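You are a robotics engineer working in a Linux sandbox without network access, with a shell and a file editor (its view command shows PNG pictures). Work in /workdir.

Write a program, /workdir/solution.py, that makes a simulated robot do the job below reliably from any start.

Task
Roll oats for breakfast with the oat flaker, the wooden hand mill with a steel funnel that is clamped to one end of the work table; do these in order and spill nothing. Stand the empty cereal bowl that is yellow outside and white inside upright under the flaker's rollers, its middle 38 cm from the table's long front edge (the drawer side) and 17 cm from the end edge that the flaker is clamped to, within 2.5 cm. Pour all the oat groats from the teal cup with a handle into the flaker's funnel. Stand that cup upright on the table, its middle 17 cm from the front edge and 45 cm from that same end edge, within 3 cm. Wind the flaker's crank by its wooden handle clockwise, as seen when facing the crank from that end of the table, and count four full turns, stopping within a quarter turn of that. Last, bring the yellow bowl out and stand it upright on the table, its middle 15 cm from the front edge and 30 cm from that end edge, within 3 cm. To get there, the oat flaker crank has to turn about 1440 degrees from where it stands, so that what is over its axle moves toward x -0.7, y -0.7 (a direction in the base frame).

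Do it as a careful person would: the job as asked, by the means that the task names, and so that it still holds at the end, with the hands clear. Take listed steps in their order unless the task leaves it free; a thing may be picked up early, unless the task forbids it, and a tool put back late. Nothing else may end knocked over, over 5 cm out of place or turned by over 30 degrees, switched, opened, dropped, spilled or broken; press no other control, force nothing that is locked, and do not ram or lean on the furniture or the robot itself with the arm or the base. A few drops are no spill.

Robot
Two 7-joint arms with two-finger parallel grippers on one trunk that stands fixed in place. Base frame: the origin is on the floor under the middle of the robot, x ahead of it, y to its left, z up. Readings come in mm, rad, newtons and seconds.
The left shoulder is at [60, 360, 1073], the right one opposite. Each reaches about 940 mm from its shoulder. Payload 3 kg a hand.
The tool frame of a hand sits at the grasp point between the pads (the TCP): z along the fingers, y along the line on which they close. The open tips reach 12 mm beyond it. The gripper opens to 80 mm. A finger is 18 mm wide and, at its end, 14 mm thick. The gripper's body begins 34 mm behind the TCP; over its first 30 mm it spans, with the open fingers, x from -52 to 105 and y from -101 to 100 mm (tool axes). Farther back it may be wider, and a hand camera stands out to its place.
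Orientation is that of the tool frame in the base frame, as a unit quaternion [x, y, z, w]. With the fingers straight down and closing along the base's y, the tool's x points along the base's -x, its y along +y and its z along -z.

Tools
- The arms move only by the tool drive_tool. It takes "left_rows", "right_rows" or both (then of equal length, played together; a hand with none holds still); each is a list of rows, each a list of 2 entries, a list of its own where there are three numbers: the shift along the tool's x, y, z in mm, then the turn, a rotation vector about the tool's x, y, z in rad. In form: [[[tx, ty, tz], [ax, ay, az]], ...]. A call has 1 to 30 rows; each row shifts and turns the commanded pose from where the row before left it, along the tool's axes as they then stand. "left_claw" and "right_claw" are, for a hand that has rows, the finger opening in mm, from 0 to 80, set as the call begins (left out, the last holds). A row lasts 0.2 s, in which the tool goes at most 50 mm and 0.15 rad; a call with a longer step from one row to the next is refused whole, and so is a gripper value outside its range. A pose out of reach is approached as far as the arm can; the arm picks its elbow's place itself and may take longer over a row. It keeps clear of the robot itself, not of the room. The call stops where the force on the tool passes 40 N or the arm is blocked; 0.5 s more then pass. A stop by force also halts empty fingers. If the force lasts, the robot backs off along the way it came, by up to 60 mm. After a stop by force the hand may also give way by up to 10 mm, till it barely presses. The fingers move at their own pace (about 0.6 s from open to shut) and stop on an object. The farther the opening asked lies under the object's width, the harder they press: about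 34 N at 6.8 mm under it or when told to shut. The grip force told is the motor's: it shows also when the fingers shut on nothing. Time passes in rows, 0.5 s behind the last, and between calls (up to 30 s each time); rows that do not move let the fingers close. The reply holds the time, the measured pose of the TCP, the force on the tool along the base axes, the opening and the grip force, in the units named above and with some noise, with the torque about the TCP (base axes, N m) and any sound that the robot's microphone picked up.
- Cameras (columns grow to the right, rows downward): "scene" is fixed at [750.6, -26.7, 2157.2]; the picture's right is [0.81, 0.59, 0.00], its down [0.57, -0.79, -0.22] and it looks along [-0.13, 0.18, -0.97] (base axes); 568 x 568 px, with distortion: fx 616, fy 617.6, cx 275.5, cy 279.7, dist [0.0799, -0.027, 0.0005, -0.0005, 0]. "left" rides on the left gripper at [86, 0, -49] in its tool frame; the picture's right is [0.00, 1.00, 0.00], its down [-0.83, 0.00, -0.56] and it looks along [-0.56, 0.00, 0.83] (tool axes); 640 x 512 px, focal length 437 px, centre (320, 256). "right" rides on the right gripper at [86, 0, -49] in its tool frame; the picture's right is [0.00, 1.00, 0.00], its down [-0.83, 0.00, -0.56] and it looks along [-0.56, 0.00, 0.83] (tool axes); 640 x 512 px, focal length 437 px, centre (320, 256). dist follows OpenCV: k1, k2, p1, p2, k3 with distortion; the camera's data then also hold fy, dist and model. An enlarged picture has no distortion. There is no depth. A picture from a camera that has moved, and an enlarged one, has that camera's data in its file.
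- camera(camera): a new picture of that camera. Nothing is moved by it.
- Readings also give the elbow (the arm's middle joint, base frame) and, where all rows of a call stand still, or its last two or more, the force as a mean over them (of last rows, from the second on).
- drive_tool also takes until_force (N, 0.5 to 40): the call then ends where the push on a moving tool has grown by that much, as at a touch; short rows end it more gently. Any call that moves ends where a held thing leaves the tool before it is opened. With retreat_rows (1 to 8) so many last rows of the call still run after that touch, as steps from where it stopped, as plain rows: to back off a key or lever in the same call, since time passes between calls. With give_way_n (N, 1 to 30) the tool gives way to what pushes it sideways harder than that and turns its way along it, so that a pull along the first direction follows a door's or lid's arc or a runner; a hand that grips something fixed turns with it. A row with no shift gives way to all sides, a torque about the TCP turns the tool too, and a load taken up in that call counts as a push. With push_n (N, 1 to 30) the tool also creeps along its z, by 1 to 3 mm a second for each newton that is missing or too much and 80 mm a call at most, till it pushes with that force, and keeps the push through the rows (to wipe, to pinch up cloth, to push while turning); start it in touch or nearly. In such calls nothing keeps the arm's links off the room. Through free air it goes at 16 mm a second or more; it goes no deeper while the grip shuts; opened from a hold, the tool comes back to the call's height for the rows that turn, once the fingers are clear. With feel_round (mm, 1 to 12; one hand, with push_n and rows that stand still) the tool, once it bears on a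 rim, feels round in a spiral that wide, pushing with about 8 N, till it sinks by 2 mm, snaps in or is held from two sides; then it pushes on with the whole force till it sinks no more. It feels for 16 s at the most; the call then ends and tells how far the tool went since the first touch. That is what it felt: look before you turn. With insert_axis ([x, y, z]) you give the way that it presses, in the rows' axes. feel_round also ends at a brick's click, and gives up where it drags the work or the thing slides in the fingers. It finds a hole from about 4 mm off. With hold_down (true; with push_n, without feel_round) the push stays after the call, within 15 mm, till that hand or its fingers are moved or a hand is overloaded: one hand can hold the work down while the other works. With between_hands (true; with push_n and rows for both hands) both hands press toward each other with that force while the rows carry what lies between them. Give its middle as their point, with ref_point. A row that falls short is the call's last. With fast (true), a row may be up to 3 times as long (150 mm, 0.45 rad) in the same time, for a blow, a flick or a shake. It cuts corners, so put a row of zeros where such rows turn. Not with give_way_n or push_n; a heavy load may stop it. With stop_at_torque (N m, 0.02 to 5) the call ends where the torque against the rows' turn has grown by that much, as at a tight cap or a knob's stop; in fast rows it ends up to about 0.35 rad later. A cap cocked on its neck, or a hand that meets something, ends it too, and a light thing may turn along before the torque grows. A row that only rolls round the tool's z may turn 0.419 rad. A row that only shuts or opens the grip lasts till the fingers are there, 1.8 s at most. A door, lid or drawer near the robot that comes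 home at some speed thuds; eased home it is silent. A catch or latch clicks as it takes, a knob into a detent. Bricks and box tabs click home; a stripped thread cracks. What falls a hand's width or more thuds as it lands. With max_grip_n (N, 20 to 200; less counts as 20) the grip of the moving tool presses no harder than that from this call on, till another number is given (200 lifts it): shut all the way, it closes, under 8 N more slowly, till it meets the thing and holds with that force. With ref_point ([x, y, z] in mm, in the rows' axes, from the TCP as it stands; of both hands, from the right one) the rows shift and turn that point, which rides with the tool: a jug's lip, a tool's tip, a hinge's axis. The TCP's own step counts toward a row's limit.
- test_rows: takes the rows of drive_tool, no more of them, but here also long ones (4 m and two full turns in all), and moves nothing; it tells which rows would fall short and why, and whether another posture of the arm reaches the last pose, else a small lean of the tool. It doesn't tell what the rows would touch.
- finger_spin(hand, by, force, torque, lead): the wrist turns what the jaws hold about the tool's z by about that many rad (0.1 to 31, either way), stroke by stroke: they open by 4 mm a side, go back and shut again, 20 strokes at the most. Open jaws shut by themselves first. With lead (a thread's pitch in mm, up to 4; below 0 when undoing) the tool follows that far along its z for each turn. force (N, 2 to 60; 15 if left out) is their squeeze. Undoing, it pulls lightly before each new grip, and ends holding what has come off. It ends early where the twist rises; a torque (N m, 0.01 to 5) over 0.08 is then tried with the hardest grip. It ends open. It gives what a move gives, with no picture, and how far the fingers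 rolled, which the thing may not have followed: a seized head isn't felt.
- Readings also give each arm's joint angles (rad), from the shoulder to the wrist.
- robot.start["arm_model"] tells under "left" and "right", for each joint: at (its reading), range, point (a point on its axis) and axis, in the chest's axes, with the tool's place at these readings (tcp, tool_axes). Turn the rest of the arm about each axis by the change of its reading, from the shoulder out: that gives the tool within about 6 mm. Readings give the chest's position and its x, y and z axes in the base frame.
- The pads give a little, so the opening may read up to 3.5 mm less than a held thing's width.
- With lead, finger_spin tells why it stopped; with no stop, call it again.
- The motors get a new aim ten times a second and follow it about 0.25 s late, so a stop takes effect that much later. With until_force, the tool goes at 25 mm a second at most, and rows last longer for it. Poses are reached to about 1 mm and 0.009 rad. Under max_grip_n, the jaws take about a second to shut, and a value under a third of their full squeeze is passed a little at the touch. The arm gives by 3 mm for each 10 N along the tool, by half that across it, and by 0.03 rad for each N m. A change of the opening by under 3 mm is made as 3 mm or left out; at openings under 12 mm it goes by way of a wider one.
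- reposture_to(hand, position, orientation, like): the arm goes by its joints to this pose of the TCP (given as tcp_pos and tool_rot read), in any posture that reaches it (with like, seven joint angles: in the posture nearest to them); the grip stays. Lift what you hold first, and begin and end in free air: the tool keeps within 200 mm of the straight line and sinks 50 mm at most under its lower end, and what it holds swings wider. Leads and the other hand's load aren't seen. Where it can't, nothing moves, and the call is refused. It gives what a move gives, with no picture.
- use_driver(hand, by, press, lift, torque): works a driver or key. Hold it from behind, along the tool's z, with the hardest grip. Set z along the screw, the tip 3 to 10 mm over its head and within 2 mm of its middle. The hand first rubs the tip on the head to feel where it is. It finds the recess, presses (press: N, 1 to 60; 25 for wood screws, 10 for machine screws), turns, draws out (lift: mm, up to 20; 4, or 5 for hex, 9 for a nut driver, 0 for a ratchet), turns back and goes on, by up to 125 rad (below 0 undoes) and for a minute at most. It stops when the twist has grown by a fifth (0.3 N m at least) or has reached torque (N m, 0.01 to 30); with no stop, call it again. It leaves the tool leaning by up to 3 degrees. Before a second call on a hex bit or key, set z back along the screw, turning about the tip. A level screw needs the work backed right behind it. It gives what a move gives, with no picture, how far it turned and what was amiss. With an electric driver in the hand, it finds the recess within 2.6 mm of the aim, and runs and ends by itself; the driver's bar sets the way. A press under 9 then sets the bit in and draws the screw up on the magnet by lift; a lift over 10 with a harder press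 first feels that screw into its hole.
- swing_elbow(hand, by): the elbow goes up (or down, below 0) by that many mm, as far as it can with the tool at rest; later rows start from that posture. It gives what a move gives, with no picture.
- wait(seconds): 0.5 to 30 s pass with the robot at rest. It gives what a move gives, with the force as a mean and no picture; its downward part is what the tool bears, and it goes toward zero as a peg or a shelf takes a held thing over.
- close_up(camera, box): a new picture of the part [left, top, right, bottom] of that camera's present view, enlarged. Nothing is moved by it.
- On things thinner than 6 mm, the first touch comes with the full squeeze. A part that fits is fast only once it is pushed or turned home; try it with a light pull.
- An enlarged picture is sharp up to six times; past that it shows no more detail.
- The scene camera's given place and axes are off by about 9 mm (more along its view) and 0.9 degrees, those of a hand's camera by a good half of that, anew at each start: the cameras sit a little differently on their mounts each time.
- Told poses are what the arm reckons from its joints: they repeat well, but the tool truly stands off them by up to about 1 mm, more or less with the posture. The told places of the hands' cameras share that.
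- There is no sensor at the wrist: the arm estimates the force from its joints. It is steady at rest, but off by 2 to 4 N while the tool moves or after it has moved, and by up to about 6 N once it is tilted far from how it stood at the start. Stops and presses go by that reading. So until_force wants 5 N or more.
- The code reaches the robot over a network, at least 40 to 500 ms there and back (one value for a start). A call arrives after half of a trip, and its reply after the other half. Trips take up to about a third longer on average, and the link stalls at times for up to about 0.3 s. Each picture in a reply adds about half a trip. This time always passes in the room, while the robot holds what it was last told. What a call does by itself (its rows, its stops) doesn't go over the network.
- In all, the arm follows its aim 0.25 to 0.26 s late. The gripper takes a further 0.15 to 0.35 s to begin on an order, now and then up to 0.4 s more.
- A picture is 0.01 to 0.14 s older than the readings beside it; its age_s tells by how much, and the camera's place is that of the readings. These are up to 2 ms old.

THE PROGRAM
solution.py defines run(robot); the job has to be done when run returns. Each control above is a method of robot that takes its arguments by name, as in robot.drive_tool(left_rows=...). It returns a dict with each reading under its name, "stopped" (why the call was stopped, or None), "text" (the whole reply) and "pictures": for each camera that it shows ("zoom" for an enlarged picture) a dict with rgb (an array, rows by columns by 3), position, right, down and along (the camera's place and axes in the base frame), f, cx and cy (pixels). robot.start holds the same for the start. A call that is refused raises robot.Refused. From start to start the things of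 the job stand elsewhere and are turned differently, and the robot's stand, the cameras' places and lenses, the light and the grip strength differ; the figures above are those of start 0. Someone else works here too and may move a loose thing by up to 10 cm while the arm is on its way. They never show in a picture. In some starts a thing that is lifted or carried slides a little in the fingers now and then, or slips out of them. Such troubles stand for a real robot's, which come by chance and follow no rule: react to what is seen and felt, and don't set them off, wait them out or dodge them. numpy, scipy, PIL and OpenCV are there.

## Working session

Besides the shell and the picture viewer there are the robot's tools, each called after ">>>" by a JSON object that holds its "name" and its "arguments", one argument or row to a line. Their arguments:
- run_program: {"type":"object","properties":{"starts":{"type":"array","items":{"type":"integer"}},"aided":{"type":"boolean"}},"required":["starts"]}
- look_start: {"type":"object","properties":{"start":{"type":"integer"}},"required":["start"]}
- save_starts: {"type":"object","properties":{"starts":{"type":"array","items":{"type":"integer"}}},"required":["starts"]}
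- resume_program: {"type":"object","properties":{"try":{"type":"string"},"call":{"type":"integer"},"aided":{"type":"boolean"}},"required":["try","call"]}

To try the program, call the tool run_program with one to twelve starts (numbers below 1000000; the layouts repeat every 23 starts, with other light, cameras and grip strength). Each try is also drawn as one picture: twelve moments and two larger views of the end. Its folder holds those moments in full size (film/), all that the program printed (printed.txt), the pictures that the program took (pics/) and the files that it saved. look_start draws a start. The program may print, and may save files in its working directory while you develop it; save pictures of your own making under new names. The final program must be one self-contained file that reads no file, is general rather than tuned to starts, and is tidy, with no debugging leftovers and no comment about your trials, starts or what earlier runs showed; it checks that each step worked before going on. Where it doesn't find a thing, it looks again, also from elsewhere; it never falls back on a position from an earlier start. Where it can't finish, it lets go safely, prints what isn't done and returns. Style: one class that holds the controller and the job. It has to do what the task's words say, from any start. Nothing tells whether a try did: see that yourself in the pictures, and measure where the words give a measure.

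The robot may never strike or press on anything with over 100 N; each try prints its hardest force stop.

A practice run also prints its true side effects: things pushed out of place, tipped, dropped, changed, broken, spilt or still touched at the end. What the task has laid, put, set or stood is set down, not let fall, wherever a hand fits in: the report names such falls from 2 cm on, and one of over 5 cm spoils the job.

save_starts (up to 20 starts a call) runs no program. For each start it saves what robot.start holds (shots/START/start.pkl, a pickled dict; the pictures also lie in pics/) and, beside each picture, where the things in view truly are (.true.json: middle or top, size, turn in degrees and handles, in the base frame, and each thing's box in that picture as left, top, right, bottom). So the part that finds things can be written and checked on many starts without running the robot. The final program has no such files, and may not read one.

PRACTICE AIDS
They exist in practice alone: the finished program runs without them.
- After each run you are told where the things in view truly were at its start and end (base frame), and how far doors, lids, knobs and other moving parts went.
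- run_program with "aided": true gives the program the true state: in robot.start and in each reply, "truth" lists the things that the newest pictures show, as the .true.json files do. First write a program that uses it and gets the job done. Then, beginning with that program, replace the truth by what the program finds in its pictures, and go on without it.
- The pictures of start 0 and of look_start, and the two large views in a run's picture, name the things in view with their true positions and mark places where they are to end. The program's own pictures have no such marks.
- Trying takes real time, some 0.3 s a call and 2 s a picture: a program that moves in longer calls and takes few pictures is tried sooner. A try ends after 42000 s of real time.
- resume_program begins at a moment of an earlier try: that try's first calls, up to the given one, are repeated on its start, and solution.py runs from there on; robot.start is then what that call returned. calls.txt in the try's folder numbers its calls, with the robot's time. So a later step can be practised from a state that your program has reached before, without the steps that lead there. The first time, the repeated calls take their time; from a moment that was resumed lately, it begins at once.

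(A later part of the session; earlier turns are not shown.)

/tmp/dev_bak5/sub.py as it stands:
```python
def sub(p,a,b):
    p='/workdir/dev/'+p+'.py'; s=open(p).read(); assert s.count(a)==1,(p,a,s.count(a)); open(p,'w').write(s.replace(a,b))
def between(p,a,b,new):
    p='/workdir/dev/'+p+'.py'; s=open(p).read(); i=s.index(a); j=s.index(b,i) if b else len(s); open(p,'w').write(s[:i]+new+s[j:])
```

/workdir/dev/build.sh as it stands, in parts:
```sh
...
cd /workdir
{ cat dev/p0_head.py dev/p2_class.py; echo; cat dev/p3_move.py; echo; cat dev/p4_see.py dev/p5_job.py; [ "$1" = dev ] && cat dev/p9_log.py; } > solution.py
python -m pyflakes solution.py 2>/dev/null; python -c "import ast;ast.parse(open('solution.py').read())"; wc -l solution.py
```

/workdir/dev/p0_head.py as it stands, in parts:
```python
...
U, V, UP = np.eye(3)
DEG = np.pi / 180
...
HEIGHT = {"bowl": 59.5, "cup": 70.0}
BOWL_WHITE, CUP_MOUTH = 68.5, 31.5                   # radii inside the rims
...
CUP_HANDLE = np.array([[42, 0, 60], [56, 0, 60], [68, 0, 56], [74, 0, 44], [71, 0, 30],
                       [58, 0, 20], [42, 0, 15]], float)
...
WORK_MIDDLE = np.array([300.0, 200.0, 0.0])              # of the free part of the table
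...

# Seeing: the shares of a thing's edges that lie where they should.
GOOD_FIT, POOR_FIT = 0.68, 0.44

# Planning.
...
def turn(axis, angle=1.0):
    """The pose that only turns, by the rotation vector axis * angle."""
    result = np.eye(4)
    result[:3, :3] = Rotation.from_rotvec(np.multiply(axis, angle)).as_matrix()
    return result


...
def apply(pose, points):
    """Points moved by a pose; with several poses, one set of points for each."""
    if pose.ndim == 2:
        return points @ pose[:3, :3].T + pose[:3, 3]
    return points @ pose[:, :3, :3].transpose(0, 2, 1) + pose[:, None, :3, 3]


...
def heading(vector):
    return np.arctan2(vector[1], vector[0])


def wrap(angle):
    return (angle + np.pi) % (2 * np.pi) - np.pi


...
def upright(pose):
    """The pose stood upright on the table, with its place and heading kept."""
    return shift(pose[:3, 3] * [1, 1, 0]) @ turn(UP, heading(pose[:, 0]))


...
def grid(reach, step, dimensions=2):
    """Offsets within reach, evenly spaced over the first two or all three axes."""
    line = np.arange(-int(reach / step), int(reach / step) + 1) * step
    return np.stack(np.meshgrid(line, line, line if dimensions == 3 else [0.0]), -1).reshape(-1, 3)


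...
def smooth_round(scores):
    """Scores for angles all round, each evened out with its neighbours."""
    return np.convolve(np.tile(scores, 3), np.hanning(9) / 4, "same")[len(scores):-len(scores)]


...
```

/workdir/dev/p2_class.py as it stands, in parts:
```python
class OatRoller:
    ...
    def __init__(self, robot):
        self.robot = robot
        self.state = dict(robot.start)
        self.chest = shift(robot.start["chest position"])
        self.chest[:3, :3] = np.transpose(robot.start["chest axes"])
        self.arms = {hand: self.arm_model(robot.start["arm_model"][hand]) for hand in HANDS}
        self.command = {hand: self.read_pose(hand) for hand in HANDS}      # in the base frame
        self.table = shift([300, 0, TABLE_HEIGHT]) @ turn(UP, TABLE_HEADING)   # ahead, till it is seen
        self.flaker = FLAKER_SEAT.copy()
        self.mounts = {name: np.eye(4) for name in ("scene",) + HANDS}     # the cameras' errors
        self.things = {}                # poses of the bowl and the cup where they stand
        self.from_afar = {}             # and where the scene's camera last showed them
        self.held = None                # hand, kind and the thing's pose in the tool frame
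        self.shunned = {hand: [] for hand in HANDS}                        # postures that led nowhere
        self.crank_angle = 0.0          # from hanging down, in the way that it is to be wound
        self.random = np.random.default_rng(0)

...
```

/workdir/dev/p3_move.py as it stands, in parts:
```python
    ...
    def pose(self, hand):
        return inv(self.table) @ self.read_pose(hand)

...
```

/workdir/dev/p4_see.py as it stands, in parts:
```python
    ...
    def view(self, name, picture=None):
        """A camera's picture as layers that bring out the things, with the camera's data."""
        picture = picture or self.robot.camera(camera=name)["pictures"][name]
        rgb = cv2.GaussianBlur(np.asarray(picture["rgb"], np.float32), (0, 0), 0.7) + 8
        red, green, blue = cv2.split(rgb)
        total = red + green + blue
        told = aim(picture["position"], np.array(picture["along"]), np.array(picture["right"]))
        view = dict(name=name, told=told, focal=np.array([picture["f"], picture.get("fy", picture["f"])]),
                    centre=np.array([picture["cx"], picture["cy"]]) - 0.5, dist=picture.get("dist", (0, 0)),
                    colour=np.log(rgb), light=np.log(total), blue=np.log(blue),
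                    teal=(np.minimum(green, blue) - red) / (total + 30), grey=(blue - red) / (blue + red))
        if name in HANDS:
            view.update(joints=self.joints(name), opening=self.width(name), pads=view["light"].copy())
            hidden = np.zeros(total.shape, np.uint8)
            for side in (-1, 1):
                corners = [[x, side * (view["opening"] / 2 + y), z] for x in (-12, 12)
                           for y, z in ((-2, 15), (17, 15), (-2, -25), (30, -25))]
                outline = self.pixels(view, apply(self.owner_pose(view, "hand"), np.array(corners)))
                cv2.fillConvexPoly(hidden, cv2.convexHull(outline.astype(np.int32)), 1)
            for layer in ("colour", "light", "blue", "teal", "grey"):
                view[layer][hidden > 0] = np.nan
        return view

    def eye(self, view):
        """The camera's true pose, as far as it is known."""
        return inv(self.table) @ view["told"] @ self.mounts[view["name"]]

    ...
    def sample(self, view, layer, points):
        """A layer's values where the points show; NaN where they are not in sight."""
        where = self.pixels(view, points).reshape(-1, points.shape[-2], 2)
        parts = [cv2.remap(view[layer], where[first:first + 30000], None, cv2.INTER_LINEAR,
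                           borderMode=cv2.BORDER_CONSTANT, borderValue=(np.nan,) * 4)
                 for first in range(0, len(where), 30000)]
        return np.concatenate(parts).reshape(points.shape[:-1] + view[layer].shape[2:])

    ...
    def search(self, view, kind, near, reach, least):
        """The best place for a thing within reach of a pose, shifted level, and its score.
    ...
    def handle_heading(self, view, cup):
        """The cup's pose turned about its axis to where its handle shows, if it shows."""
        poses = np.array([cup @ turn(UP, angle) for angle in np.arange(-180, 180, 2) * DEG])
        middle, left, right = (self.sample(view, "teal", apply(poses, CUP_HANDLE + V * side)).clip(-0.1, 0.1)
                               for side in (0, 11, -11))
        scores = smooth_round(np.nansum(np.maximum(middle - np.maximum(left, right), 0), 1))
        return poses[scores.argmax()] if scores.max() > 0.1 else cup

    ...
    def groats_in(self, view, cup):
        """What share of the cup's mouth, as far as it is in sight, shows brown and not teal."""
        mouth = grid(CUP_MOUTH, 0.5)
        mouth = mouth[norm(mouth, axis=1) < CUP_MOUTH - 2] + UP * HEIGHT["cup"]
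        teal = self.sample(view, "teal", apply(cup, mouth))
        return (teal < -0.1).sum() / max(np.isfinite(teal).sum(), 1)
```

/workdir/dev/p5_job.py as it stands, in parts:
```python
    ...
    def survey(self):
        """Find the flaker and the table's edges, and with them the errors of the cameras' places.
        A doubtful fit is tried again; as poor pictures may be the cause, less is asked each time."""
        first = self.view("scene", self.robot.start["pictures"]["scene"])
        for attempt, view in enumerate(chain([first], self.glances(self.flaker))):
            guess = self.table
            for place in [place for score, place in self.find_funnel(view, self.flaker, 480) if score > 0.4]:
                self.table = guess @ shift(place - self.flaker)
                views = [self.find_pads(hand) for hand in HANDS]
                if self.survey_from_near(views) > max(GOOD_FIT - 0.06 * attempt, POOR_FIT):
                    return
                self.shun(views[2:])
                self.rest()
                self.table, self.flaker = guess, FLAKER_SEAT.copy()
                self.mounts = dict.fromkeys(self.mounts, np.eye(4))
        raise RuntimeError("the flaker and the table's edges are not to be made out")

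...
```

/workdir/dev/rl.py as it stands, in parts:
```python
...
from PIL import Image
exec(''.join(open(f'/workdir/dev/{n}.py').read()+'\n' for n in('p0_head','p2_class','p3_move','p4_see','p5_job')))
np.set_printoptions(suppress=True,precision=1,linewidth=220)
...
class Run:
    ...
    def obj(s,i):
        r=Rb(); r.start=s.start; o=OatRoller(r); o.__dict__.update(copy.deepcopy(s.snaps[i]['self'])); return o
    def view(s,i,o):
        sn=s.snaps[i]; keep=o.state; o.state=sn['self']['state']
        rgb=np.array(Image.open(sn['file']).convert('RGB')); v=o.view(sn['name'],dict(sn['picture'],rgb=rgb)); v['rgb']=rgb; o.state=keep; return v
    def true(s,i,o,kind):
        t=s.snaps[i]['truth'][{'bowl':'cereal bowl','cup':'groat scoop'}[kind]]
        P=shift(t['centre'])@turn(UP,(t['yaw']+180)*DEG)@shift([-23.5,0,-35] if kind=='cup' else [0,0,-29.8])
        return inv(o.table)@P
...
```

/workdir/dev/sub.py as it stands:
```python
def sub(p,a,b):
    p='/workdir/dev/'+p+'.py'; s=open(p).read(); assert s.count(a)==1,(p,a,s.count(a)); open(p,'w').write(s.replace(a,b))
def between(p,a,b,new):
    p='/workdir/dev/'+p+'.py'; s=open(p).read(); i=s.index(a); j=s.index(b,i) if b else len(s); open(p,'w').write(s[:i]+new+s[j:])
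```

View /tmp/m.png

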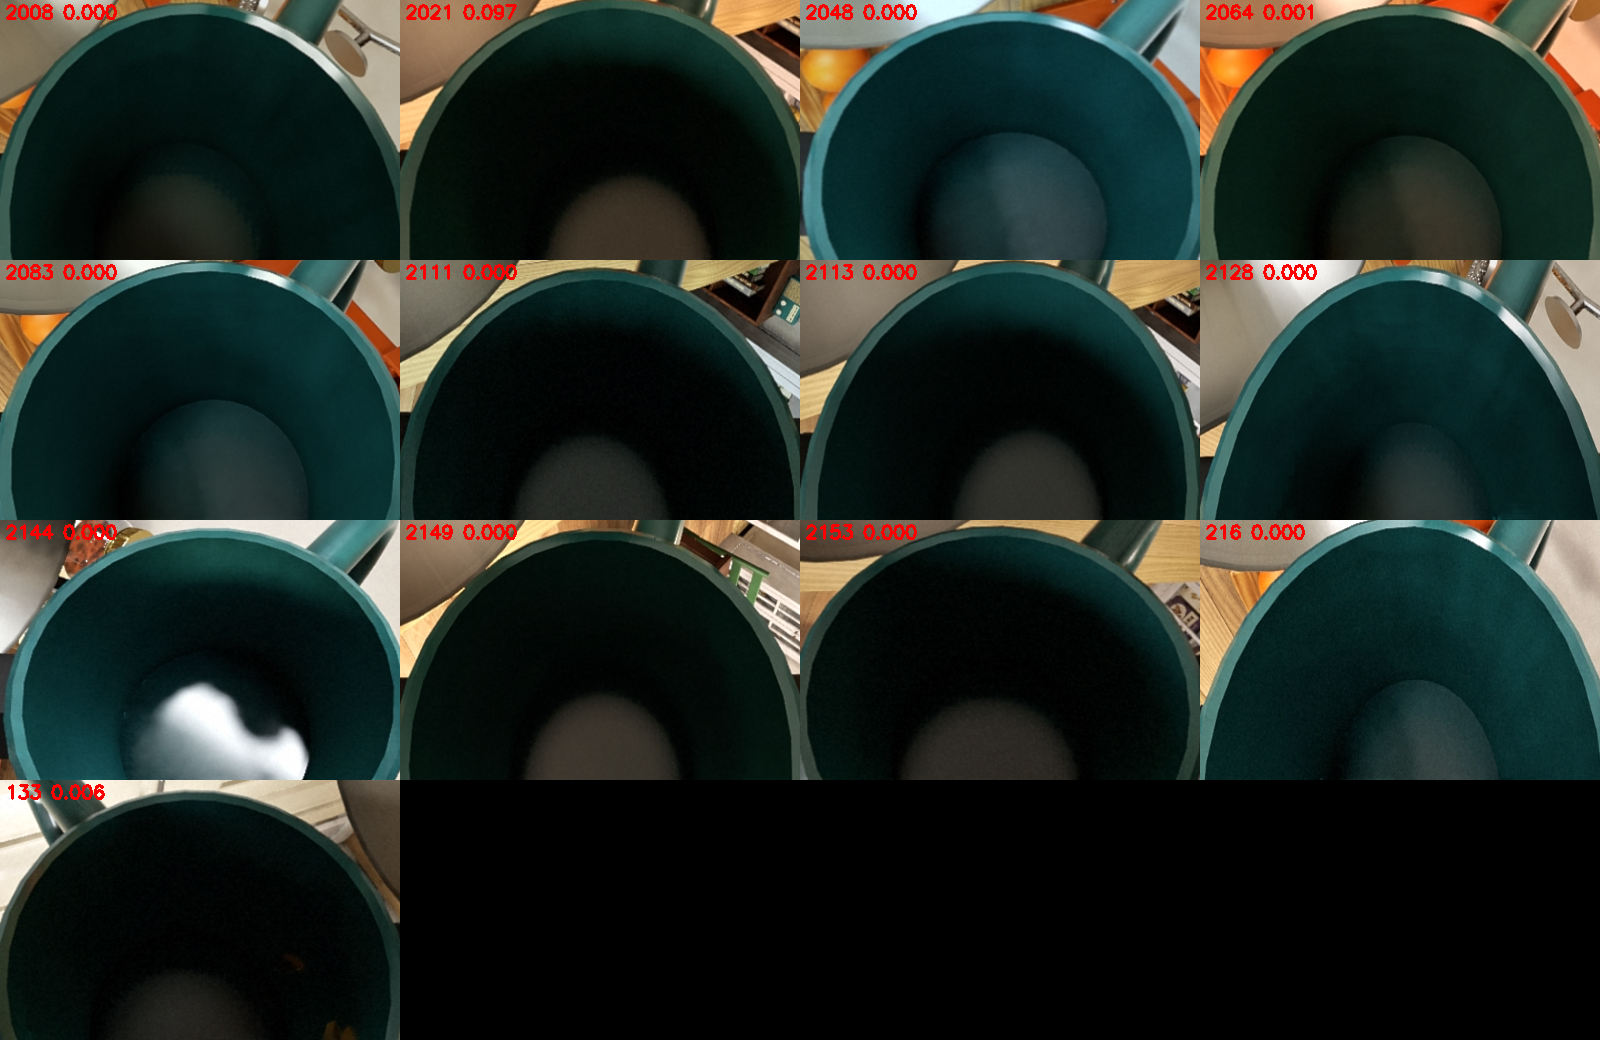

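```bash
cd /workdir; cat > /tmp/g1.py <<'E'
exec(open('/workdir/dev/rl.py').read())
np.set_printoptions(precision=2)
mouth = grid(CUP_MOUTH, 0.5); mouth = mouth[norm(mouth, axis=1) < CUP_MOUTH - 2] + UP * HEIGHT["cup"]
for d in sorted(glob.glob('/workdir/runs/037_*'))+['/workdir/runs/022_start133']:
    R=Run(d)
    idx=[i for i,s in enumerate(R.snaps) if s['by'][0] in('tip','tip_out') and s['name']!='scene'][:2]
    for i in idx:
        o=R.obj(i); v=R.view(i,o); hand,_,grip=o.held; cup=o.pose(hand)@grip
        g=o.sample(v,'grey',apply(cup,mouth)); g=g[np.isfinite(g)]
        print(d[-9:],'tipped', 'min %.2f'%g.min(), [round(float((g<t).mean()),4) for t in(-.2,-.25,-.3,-.35,-.4)])
    # full cup
    idx=[i for i,s in enumerate(R.snaps) if s['by'][0] in('rim_steps',) ][:2]
    for i in idx:
        o=R.obj(i); v=R.view(i,o); hand,_,grip=o.held; cup=o.pose(hand)@grip
        g=o.sample(v,'grey',apply(cup,mouth)); g=g[np.isfinite(g)];t=o.sample(v,'teal',apply(cup,mouth)); t=t[np.isfinite(t)]
        print(d[-9:],'      full', 'min %.2f'%g.min(), [round(float((g<t).mean()),4) for t in(-.2,-.25,-.3,-.35,-.4)], 'teal',(t<-.1).mean().round(3))
E
OMP_NUM_THREADS=1 python /tmp/g1.py
```

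```text
start2008 tipped min -0.22 [0.0004, 0.0, 0.0, 0.0, 0.0]
start2008       full min -0.72 [0.5614, 0.5041, 0.4552, 0.4157, 0.3762] teal 0.539
start2008       full min -0.71 [0.5019, 0.4537, 0.4155, 0.3804, 0.3475] teal 0.476
start2021 tipped min -0.22 [0.0251, 0.0, 0.0, 0.0, 0.0]
start2021 tipped min -0.23 [0.0321, 0.0, 0.0, 0.0, 0.0]
start2021       full min -0.78 [0.6938, 0.6096, 0.5256, 0.4595, 0.4007] teal 0.667
start2021       full min -0.77 [0.6561, 0.5688, 0.4993, 0.4383, 0.3778] teal 0.635
start2048 tipped min 0.02 [0.0, 0.0, 0.0, 0.0, 0.0]
start2048       full min -0.65 [0.3403, 0.2457, 0.1719, 0.112, 0.0601] teal 0.235
start2048       full min -0.54 [0.2535, 0.1767, 0.1191, 0.0689, 0.0386] teal 0.169
start2064 tipped min -0.27 [0.0024, 0.0006, 0.0, 0.0, 0.0]
start2064 tipped min -0.28 [0.0032, 0.001, 0.0, 0.0, 0.0]
start2064       full min -0.77 [0.9242, 0.8893, 0.848, 0.8031, 0.7371] teal 0.889
start2064       full min -0.73 [0.8815, 0.8212, 0.7473, 0.6314, 0.4939] teal 0.808
start2083 tipped min -0.01 [0.0, 0.0, 0.0, 0.0, 0.0]
start2083       full min -0.69 [0.7857, 0.7215, 0.6706, 0.6056, 0.5225] teal 0.724
start2083       full min -0.63 [0.6441, 0.5226, 0.3879, 0.2967, 0.2113] teal 0.498
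start2111 tipped min -0.06 [0.0, 0.0, 0.0, 0.0, 0.0]
start2111       full min -0.66 [0.4029, 0.3441, 0.297, 0.2428, 0.1934] teal 0.374
start2111       full min -0.68 [0.3663, 0.3106, 0.2657, 0.2161, 0.1607] teal 0.333
start2113 tipped min -0.06 [0.0, 0.0, 0.0, 0.0, 0.0]
start2113       full min -0.70 [0.5373, 0.4849, 0.4311, 0.3702, 0.3042] teal 0.514
start2113       full min -0.71 [0.5168, 0.4601, 0.4036, 0.3339, 0.2654] teal 0.491
start2128 tipped min -0.02 [0.0, 0.0, 0.0, 0.0, 0.0]
start2128       full min -0.63 [0.5969, 0.524, 0.4492, 0.3735, 0.2885] teal 0.512
start2128       full min -0.63 [0.5103, 0.4085, 0.3086, 0.2076, 0.1233] teal 0.392
start2144 tipped min -0.00 [0.0, 0.0, 0.0, 0.0, 0.0]
start2144       full min -0.72 [0.4974, 0.4175, 0.3539, 0.294, 0.2352] teal 0.413
start2144       full min -0.60 [0.3343, 0.2277, 0.1557, 0.1077, 0.073] teal 0.215
start2149 tipped min -0.13 [0.0, 0.0, 0.0, 0.0, 0.0]
start2149       full min -0.75 [0.5797, 0.4976, 0.4294, 0.3602, 0.2973] teal 0.541
start2149       full min -0.73 [0.5259, 0.4557, 0.3781, 0.3022, 0.2424] teal 0.482
start2153 tipped min -0.12 [0.0, 0.0, 0.0, 0.0, 0.0]
start2153       full min -0.76 [0.502, 0.4154, 0.3442, 0.2856, 0.2402] teal 0.454
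start2153       full min -0.74 [0.4068, 0.3444, 0.2865, 0.2392, 0.1973] teal 0.365
_start216 tipped min 0.03 [0.0, 0.0, 0.0, 0.0, 0.0]
_start216       full min -0.66 [0.537, 0.4453, 0.3405, 0.2349, 0.1367] teal 0.438
_start216       full min -0.65 [0.4841, 0.3462, 0.2191, 0.1344, 0.0734] teal 0.332
_start133 tipped min -0.58 [0.0074, 0.0064, 0.0058, 0.0051, 0.0042]
_start133       full min -0.71 [0.5574, 0.4974, 0.4236, 0.3365, 0.2654] teal 0.531
_start133       full min -0.71 [0.5401, 0.472, 0.3866, 0.3105, 0.2364] teal 0.501
```

```bash
cd /workdir; cp -r dev /tmp/dev_bak6; cat > /tmp/e.py <<'E'
exec(open('dev/sub.py').read())
sub('p0_head','''# Seeing: the shares of a thing's edges that lie where they should.
GOOD_FIT, POOR_FIT = 0.68, 0.44
''','''# Seeing.
WOOD_COLOUR = np.array([1.23, 1.0, 0.64])                # of the table's top
GOOD_FIT, POOR_FIT = 0.68, 0.44                          # shares of a thing's edges that lie where they should
''')
sub('p2_class' if 'self.mounts = {name' in open('dev/p2_class.py').read() else 'p0_head','''     # the cameras' errors
''','''     # the cameras' errors
        self.gains = dict.fromkeys(self.mounts, np.ones(3))                # against their colour casts
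''')
sub('p4_see','''        rgb = cv2.GaussianBlur(np.asarray(picture["rgb"], np.float32), (0, 0), 0.7) + 8
''','''        rgb = cv2.GaussianBlur(np.float32(picture["rgb"] * self.gains[name]), (0, 0), 0.7) + 8
''')
sub('p4_see','''    def eye(self, view):
''','''    def balance(self, views):
        """Take each camera's colour cast out of its later pictures, by how it shows the table's wood."""
        for name in self.gains:
            wood = np.vstack([self.sample(view, "colour", WORK_MIDDLE + grid(160, 8))
                              for view in views if view["name"] == name]) - np.log(WOOD_COLOUR)
            self.gains[name] = np.exp(np.nan_to_num(np.nanmedian(wood[:, 1:2] - wood, 0)))

    def eye(self, view):
''')
sub('p4_see','''        """What share of the cup's mouth, as far as it is in sight, shows brown and not teal."""''',
'''        """What share of the cup's mouth, as far as it is in sight, shows the groats' strong brown."""''')
sub('p4_see','''        teal = self.sample(view, "teal", apply(cup, mouth))
        return (teal < -0.1).sum() / max(np.isfinite(teal).sum(), 1)''','''        grey = self.sample(view, "grey", apply(cup, mouth))
        return (grey < -0.27).sum() / max(np.isfinite(grey).sum(), 1)''')
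sub('p5_job','''POOR_FIT):
                    return
''','''POOR_FIT):
                    return self.balance(views)
''')
E
python /tmp/e.py; cat > /tmp/wb2.py <<'E'
exec(open('/workdir/dev/rl.py').read())
np.set_printoptions(precision=2)
import sys
rows=[]
for d in sorted(glob.glob('/workdir/runs/037_*'))+['/workdir/runs/022_start133']:
    R=Run(d)
    n=[i for i,s in enumerate(R.snaps) if 'locate' in s['by']][0]
    o=R.obj(n)
    sv=[i for i in range(n) if not(R.snaps[i].get('given') and R.snaps[i]['name']=='scene')]
    sv=[i for i in sv if not(R.snaps[i]['by'][0]=='find_pads' and i+1<n and R.snaps[i+1]['by'][0]=='find_pads' and R.snaps[i+1]['name']==R.snaps[i]['name'])]
    o.balance([R.view(i,o) for i in sv]); G=o.gains
    print(d[-9:],G)
    for i,s in enumerate(R.snaps):
        if i<n: continue
        if s['by'][0] in('tip','tip_out') and s['name']!='scene':
            o=R.obj(i); o.gains=G; v=R.view(i,o); hand,_,grip=o.held
            mouth = grid(CUP_MOUTH, 0.5); mouth = mouth[norm(mouth, axis=1) < CUP_MOUTH - 2] + UP * HEIGHT["cup"]
            print('   groats %.4f'%o.groats_in(v,o.pose(hand)@grip),'%.2f'%np.nanmin(o.sample(v,'grey',apply(o.pose(hand)@grip,mouth))))
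        if R.T is None or s['by'][0] not in('take','lower','glances','bowl_stays'): continue
        if s['by'][0]=='bowl_stays' and i%4: continue
        for kind,nm in(('cup','groat scoop'),('bowl','cereal bowl')):
            if nm not in s['fresh'] or s['truth'][nm]['tilt']>3: continue
            res=[]
            for wb in(0,1):
                o=R.obj(i)
                if wb: o.gains=G
                T=R.true(i,o,kind)
                if T[2,3]>15: break
                v=R.view(i,o)
                if s['name']!='scene' and (norm(o.pose(s['name'])[:3,3]-T[:3,3])>200): break
                P,q=o.search(v,kind,upright(T),40,0.5)
                e=norm((P-T)[:2,3]); h=0
                if kind=='cup': h=wrap(heading(o.handle_heading(v,P@turn(UP,0.0))[:,0])-heading(T[:,0]))/DEG
                res+=[q,e,h]
            if len(res)==6: rows.append((d[-4:],i,s['name'],s['by'][0],kind,*res))
pickle.dump(rows,open('/tmp/wb2.pkl','wb'))
for kind in('cup','bowl'):
    for sc in(True,False):
        a=np.array([r[5:] for r in rows if r[4]==kind and (r[2]=='scene')==sc])
        print(kind,'scene' if sc else 'hand',len(a),'score p5',np.percentile(a[:,[0,3]],5,axis=0),'mean',a[:,[0,3]].mean(0),'err',np.median(a[:,[1,4]],0),'head>15',(abs(a[:,[2,5]])>15).sum(0))
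for r in rows:
    if abs(r[7])>15 or abs(r[10])>15 or abs(r[5]-r[8])>0.1: print(r[:5],np.array(r[5:]))
E
OMP_NUM_THREADS=1 python /tmp/wb2.py
```

```text
start2008 {'scene': array([0.86, 1.  , 1.11]), 'right': array([0.98, 1.  , 1.07]), 'left': array([0.93, 1.  , 1.08])}
   groats 0.0000 -0.19
start2021 {'scene': array([1.01, 1.  , 1.01]), 'right': array([0.98, 1.  , 1.06]), 'left': array([0.87, 1.  , 1.11])}
   groats 0.0000 -0.12
   groats 0.0000 -0.16
   groats 0.0000 -0.11
   groats 0.0000 -0.13
   groats 0.0000 -0.12
   groats 0.0000 -0.12
   groats 0.0000 -0.12
   groats 0.0000 -0.13
   groats 0.0000 -0.12
start2048 {'scene': array([0.97, 1.  , 0.95]), 'right': array([1.12, 1.  , 0.9 ]), 'left': array([0.95, 1.  , 0.98])}
   groats 0.0000 0.00
start2064 {'scene': array([0.92, 1.  , 1.08]), 'right': array([0.81, 1.  , 1.24]), 'left': array([0.9 , 1.  , 1.12])}
   groats 0.0000 -0.16
   groats 0.0000 -0.18
   groats 0.0000 -0.16
start2083 {'scene': array([0.92, 1.  , 1.04]), 'right': array([0.98, 1.  , 1.04]), 'left': array([0.93, 1.  , 1.02])}
   groats 0.0000 -0.00
start2111 {'scene': array([0.93, 1.  , 1.03]), 'right': array([0.99, 1.  , 1.02]), 'left': array([1.07, 1.  , 0.94])}
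   groats 0.0000 -0.09
start2113 {'scene': array([1.  , 1.  , 1.01]), 'right': array([0.98, 1.  , 1.04]), 'left': array([0.97, 1.  , 0.99])}
   groats 0.0000 -0.05
start2128 {'scene': array([0.98, 1.  , 1.01]), 'right': array([0.98, 1.  , 1.03]), 'left': array([1.06, 1.  , 0.96])}
   groats 0.0000 -0.02
start2144 {'scene': array([1.03, 1.  , 0.94]), 'right': array([1.02, 1.  , 0.99]), 'left': array([0.99, 1.  , 0.95])}
   groats 0.0000 -0.01
start2149 {'scene': array([0.99, 1.  , 1.03]), 'right': array([0.99, 1.  , 1.06]), 'left': array([0.94, 1.  , 1.03])}
   groats 0.0000 -0.10
start2153 {'scene': array([0.93, 1.  , 1.06]), 'right': array([1.02, 1.  , 0.99]), 'left': array([1.  , 1.  , 0.98])}
   groats 0.0000 -0.13
_start216 {'scene': array([0.93, 1.  , 1.01]), 'right': array([0.97, 1.  , 1.01]), 'left': array([0.98, 1.  , 0.97])}
   groats 0.0000 0.03
_start133 {'scene': array([1.03, 1.  , 0.95]), 'right': array([1.01, 1.  , 0.97]), 'left': array([1.05, 1.  , 0.94])}
   groats 0.0062 -0.59
cup scene 209 score p5 [0.86 0.86] mean [0.97 0.98] err [5. 5.] head>15 [0 0]
cup hand 96 score p5 [0. 0.] mean [0.72 0.72] err [4.   3.91] head>15 [0 0]
bowl scene 211 score p5 [0.67 0.67] mean [0.81 0.81] err [3.54 3.54] head>15 [0 0]
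bowl hand 77 score p5 [0.83 0.84] mean [0.93 0.93] err [1.12 1.12] head>15 [0 0]
```

```bash
cd /workdir; grep -n "sight.* cup" runs/037_start2064/dev.txt | head -20; grep -n "sight.* cup\|LOST\|grasp" runs/037_start2021/dev.txt | tail -22
```

```text
12:#24 t36 sight scene cup True 0.87 (393.5,115.5,0.0 h90 t0.0)  TRUE [396.3 137.7  35. ] h90 t0 ERR [-3.3  2.2 -1. ]
25:#42 t71 sight scene cup True 0.89 (393.5,115.0,0.0 h90 t0.0)  TRUE [396.3 137.7  35. ] h90 t0 ERR [-3.3  1.7 -1. ]
27:#43 t71 sight scene cup True 0.90 (393.5,115.0,0.0 h90 t0.0)  TRUE [396.3 137.7  35. ] h90 t0 ERR [-3.3  1.7 -1. ]
29:#47 t86 sight right cup True 0.96 (394.5,114.5,0.0 h94 t0.0)  TRUE [396.3 137.7  35. ] h90 t0 ERR [-4.   1.1 -1. ]
30:#49 t88 sight right cup True 0.98 (392.5,113.5,0.0 h138 t0.0)  TRUE [396.3 137.7  35. ] h90 t0 ERR [-21.8  -7.6  -1. ]
32:#53 t94 sight scene cup True 0.89 (393.5,115.5,0.0 h138 t0.0)  TRUE [396.3 137.7  35. ] h90 t0 ERR [-20.8  -5.6  -1. ]
34:#57 t107 sight right cup True 0.96 (394.0,113.5,0.0 h94 t0.0)  TRUE [396.3 137.7  35. ] h90 t0 ERR [-4.5  0.1 -1. ]
36:#61 t113 sight scene cup True 0.89 (393.5,115.0,0.0 h94 t0.0)  TRUE [396.3 137.7  35. ] h90 t0 ERR [-5.   1.6 -1. ]
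38:#65 t125 sight right cup True 0.97 (393.5,113.5,0.0 h94 t0.0)  TRUE [396.3 137.7  35. ] h90 t0 ERR [-5.   0.1 -1. ]
39:#67 t127 sight right cup True 0.99 (393.5,113.0,0.0 h92 t0.0)  TRUE [396.3 137.7  35. ] h90 t0 ERR [-4.1 -0.3 -1. ]
59:#113 t244 sight right cup True 0.99 (450.2,160.7,0.0 h122 t0.0)  TRUE [442.3 180.8  35. ] h118 t0 ERR [-5.2  0.8 -1. ]
61:#116 t249 sight scene cup True 1.00 (449.5,161.0,0.0 h122 t0.0)  TRUE [442.3 180.8  35. ] h118 t0 ERR [-5.8  1.1 -1. ]
64:#120 t255 sight scene cup True 1.00 (449.5,161.0,0.0 h122 t0.0)  TRUE [442.3 180.8  35. ] h118 t0 ERR [-5.8  1.1 -1. ]
93:#255 t539 sight scene cup True 1.00 (449.5,161.0,0.0 h122 t0.0)  TRUE [442.3 180.8  35. ] h118 t0 ERR [-5.8  1.1 -1. ]
95:#256 t539 sight scene cup True 1.00 (449.5,161.0,0.0 h122 t0.0)  TRUE [442.3 180.8  35. ] h118 t0 ERR [-5.8  1.1 -1. ]
108:#274 t573 sight scene cup True 1.00 (449.5,161.0,0.0 h122 t0.0)  TRUE [442.3 180.8  35. ] h118 t0 ERR [-5.8  1.1 -1. ]
110:#275 t573 sight scene cup True 1.00 (449.5,161.0,0.0 h122 t0.0)  TRUE [442.3 180.8  35. ] h118 t0 ERR [-5.8  1.1 -1. ]
112:#276 t573 sight scene cup True 1.00 (449.5,161.0,0.0 h122 t0.0)  TRUE [442.3 180.8  35. ] h118 t0 ERR [-5.8  1.1 -1. ]
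73:#128 t278 sight left cup True 1.00 (302.1,192.9,0.0 h60 t0.0)  TRUE [313.6 210.5  35. ] h56 t0 ERR [ 0.8  6.4 -0.4]
74:#130 t281 sight left cup True 1.00 (301.1,191.9,0.0 h58 t0.0)  TRUE [313.6 210.5  35. ] h56 t0 ERR [ 0.5  5.  -0.4]
75:#132 t286 grasp left cup True 67.8 41.6 [2.5, -0.8, 1.5]
94:#176 t391 sight left cup True 0.99 (303.3,102.9,0.0 h30 t0.0)  TRUE [322.1 114.3  35. ] h28 t0 ERR [ 2.4  4.1 -0.4]
96:#180 t399 sight scene cup True 1.00 (299.0,103.5,0.0 h30 t0.0)  TRUE [322.1 114.3  35. ] h28 t0 ERR [-1.9  4.7 -0.4]
98:#185 t417 sight left cup True 1.00 (303.3,103.4,0.0 h30 t0.0)  TRUE [322.1 114.3  35. ] h28 t0 ERR [ 2.4  4.6 -0.4]
99:#187 t420 sight left cup True 0.99 (300.8,102.4,0.0 h30 t0.0)  TRUE [322.1 114.3  35. ] h28 t0 ERR [-0.1  3.6 -0.4]
100:#189 t425 grasp left cup True 67.4 41.9 [2.9, -1.9, 2.1]
119:#233 t531 sight left cup True 1.00 (296.8,194.7,0.0 h30 t0.0)  TRUE [315.7 207.   35. ] h29 t0 ERR [ 2.2  2.9 -0.4]
121:#237 t538 sight scene cup True 1.00 (294.5,194.5,0.0 h30 t0.0)  TRUE [315.7 207.   35. ] h29 t0 ERR [-0.1  2.8 -0.4]
123:#242 t554 sight left cup True 1.00 (297.8,194.7,0.0 h32 t0.0)  TRUE [315.7 207.   35. ] h29 t0 ERR [ 2.7  3.6 -0.4]
124:#244 t556 sight left cup True 1.00 (296.8,194.7,0.0 h30 t0.0)  TRUE [315.7 207.   35. ] h29 t0 ERR [ 2.2  2.9 -0.4]
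125:#246 t560 grasp left cup True 67.4 42.1 [-0.9, -2.3, 1.4]
131:#252 t566 LOST cup (294.2,188.0,148.5 h66 t110.1)
133:#257 t574 sight scene cup True 0.56 (330.5,114.5,0.0 h-114 t0.0)  TRUE [338.4 117.9  25. ] h35 t85 ERR [-16.4 -21.2   9.6]
136:#261 t583 sight right cup True 0.65 (322.5,104.0,0.0 h-100 t0.0)  TRUE [338.4 117.9  25. ] h35 t85 ERR [-18.9 -33.3   9.6]
137:#263 t586 sight right cup True 0.66 (312.0,94.0,0.0 h-8 t0.0)  TRUE [338.4 117.9  25. ] h35 t85 ERR [ -2.1 -23.4   9.6]
139:#267 t592 sight scene cup True 0.56 (330.5,114.5,0.0 h-8 t0.0)  TRUE [338.4 117.9  25. ] h35 t85 ERR [16.3 -2.9  9.6]
141:#272 t608 sight left cup True 0.72 (300.5,89.0,0.0 h4 t0.0)  TRUE [338.4 117.9  25. ] h35 t85 ERR [-13.4 -23.5   9.6]
142:#274 t611 sight left cup True 0.62 (310.0,94.0,0.0 h-4 t0.0)  TRUE [338.4 117.9  25. ] h35 t85 ERR [ -3.9 -21.8   9.6]
143:#276 t616 grasp left cup True 69.1 41.8 [1.8, -1.6, 2.1]
160:#299 t662 LOST cup (72.5,348.8,374.6 h77 t110.7)
```

```bash
cd /workdir; cat > /tmp/wb3.py <<'E'
exec(open('/workdir/dev/rl.py').read())
np.set_printoptions(precision=2)
def gains(R):
    n=[i for i,s in enumerate(R.snaps) if 'locate' in s['by']][0]
    o=R.obj(n)
    sv=[i for i in range(n) if not(R.snaps[i].get('given') and R.snaps[i]['name']=='scene')]
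    sv=[i for i in sv if not(R.snaps[i]['by'][0]=='find_pads' and i+1<n and R.snaps[i+1]['by'][0]=='find_pads' and R.snaps[i+1]['name']==R.snaps[i]['name'])]
    o.balance([R.view(i,o) for i in sv]); return o.gains
if __name__=='__main__':
  R=Run('037_start2064'); G=gains(R)
  for i,s in enumerate(R.snaps):
    if s['by'][0]=='take' and s['n'] in(47,49,57,65,67):
        for wb in(0,1):
            o=R.obj(i)
            if wb:o.gains=G
            v=R.view(i,o); P,q=o.search(v,'cup',o.things['cup'],30,0.35)
            poses = np.array([P @ turn(UP, angle) for angle in np.arange(-180, 180, 2) * DEG])
            middle, left, right = (o.sample(v, "teal", apply(poses, CUP_HANDLE + V * side)).clip(-0.1, 0.1) for side in (0, 11, -11))
            scores = smooth_round(np.nansum(np.maximum(middle - np.maximum(left, right), 0), 1))
            print(s['n'],wb,'%.2f'%q,P[:2,3],'%.0f'%(heading(o.handle_heading(v,P)[:,0])/DEG),'%.2f'%scores.max(),'at90 %.2f'%scores[np.argmin([abs(wrap(heading(p[:,0])-90*DEG)) for p in poses])])
E
OMP_NUM_THREADS=1 python /tmp/wb3.py
```

```text
47 0 0.96 [394.5 114.5] 94 0.18 at90 0.14
47 1 0.96 [394.5 114.5] 94 0.37 at90 0.27
49 0 0.98 [392.5 113.5] 138 0.17 at90 0.17
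49 1 0.95 [392.  113.5] 90 0.39 at90 0.39
57 0 0.96 [394.  113.5] 94 0.14 at90 0.11
57 1 0.97 [394.  113.5] 94 0.38 at90 0.29
65 0 0.97 [393.5 113.5] 94 0.16 at90 0.11
65 1 0.97 [393.5 113.5] 94 0.34 at90 0.26
67 0 0.99 [393.5 113. ] 92 0.16 at90 0.14
67 1 0.99 [393.5 113. ] 92 0.38 at90 0.34
```

```bash
cd /workdir; cat > /tmp/st.py <<'E'
import glob,re,numpy as np
np.set_printoptions(precision=2,suppress=True,linewidth=200)
out={'cup':[],'bowl':[]}; sc={'cup':[],'bowl':[]}
for f in sorted(glob.glob('/workdir/runs/0[1-9]*/dev.txt')):
    L=open(f).read().split('\n')
    for i,l in enumerate(L):
        m=re.match(r'#(\d+) t\d+ sight scene (cup|bowl) True ([\d.]+)',l)
        if m: sc[m[2]].append((float(m[3]),f[14:28],m[1]))
        m=re.match(r'#\d+ t\d+ grasp (\w+) (cup|bowl) True',l)
        if not m: continue
        s=[re.match(r'#\d+ t\d+ sight (\w+) (cup|bowl) True ([\d.]+) \(([-\d.]+),([-\d.]+)',x) for x in L[max(0,i-6):i]]
        s=[x for x in s if x and x[1]!='scene'][-2:]
        if len(s)==2: out[m[2]].append((float(s[0][3]),float(s[1][3]),np.hypot(float(s[0][4])-float(s[1][4]),float(s[0][5])-float(s[1][5])),f[14:28]))
for k,x in out.items():
    a=np.array([r[:3] for r in x]); print(k,len(a)); print(' first',np.sort(a[:,0])[:10]); print(' second',np.sort(a[:,1])[:10]); print(' diff',np.sort(a[:,2])[::-1][:10])
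    print([r for r in x if min(r[:2])<0.82 or r[2]>5])
print(sorted(sc['cup'])[:20])
E
python /tmp/st.py
```

```text
cup 170
 first [0.71 0.71 0.72 0.74 0.75 0.75 0.75 0.76 0.76 0.76]
 second [0.62 0.78 0.8  0.81 0.82 0.84 0.85 0.85 0.86 0.87]
 diff [10.74  5.83  4.72  4.61  4.61  4.53  4.3   4.12  4.12  4.12]
[(0.76, 0.98, np.float64(0.5), '012_start18/de'), (0.81, 0.96, np.float64(1.0), '012_start20/de'), (0.75, 0.9, np.float64(3.905124837953327), '013_start27/de'), (0.74, 0.91, np.float64(0.0), '015_start50/de'), (0.81, 0.92, np.float64(0.5), '015_start57/de'), (0.76, 0.8, np.float64(4.123105625617661), '015_start60/de'), (0.75, 0.92, np.float64(1.8027756377319946), '015_start64/de'), (0.81, 0.94, np.float64(4.123105625617661), '015_start68/de'), (0.9, 0.81, np.float64(1.0), '015_start69/de'), (0.76, 0.87, np.float64(2.692582403567252), '018_start119/d'), (0.77, 0.98, np.float64(3.0413812651491097), '018_start135/d'), (0.81, 0.9, np.float64(3.5355339059327378), '021_start154/d'), (0.81, 1.0, np.float64(0.5), '021_start156/d'), (0.76, 0.9, np.float64(2.1213203435596424), '021_start157/d'), (0.77, 0.98, np.float64(0.5), '021_start158/d'), (0.75, 0.95, np.float64(0.5), '021_start165/d'), (0.8, 0.78, np.float64(3.3541019662496847), '021_start176/d'), (0.9, 0.84, np.float64(5.830951894845301), '022_start133/d'), (0.71, 0.91, np.float64(0.5), '022_start157/d'), (0.79, 0.91, np.float64(2.1213203435596424), '022_start176/d'), (0.71, 0.93, np.float64(1.118033988749895), '037_start2021/'), (0.72, 0.62, np.float64(10.735455276791944), '037_start2021/'), (0.79, 0.93, np.float64(0.5), '037_start2111/')]
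bowl 190
 first [0.76 0.77 0.79 0.83 0.84 0.84 0.85 0.85 0.85 0.86]
 second [0.69 0.76 0.77 0.79 0.79 0.8  0.8  0.81 0.81 0.81]
 diff [8.38 5.   4.72 4.3  3.64 3.16 3.04 1.8  1.8  1.58]
[(0.76, 0.69, np.float64(8.381527307120106), '010_start4/dev'), (0.9, 0.79, np.float64(0.7071067811865476), '010_start6/dev'), (0.87, 0.8, np.float64(0.5), '012_start19/de'), (0.77, 0.81, np.float64(0.0), '013_start26/de'), (0.93, 0.81, np.float64(0.5), '013_start28/de'), (0.88, 0.76, np.float64(0.7071067811865476), '013_start34/de'), (0.87, 0.81, np.float64(4.716990566028302), '018_start107/d'), (0.92, 0.8, np.float64(5.0), '021_start107/d'), (0.79, 0.77, np.float64(0.7071067811865476), '037_start2064/'), (0.85, 0.79, np.float64(0.7071067811865476), '037_start2083/'), (0.92, 0.81, np.float64(0.7071067811865476), '037_start2083/'), (0.95, 0.81, np.float64(0.0), '037_start2149/')]
[(0.56, '037_start2021/', '257'), (0.56, '037_start2021/', '267'), (0.58, '018_start130/d', '106'), (0.58, '018_start130/d', '114'), (0.58, '018_start130/d', '130'), (0.58, '018_start130/d', '98'), (0.59, '018_start130/d', '122'), (0.63, '010_start4/dev', '69'), (0.69, '010_start0/dev', '75'), (0.7, '037_start2149/', '66'), (0.74, '015_start64/de', '21'), (0.74, '015_start64/de', '39'), (0.74, '015_start64/de', '40'), (0.74, '015_start68/de', '61'), (0.75, '012_start18/de', '66'), (0.75, '013_start27/de', '63'), (0.76, '010_start10/de', '69'), (0.76, '017_start107/d', '56'), (0.78, '010_start14/de', '68'), (0.78, '018_start107/d', '57')]
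```

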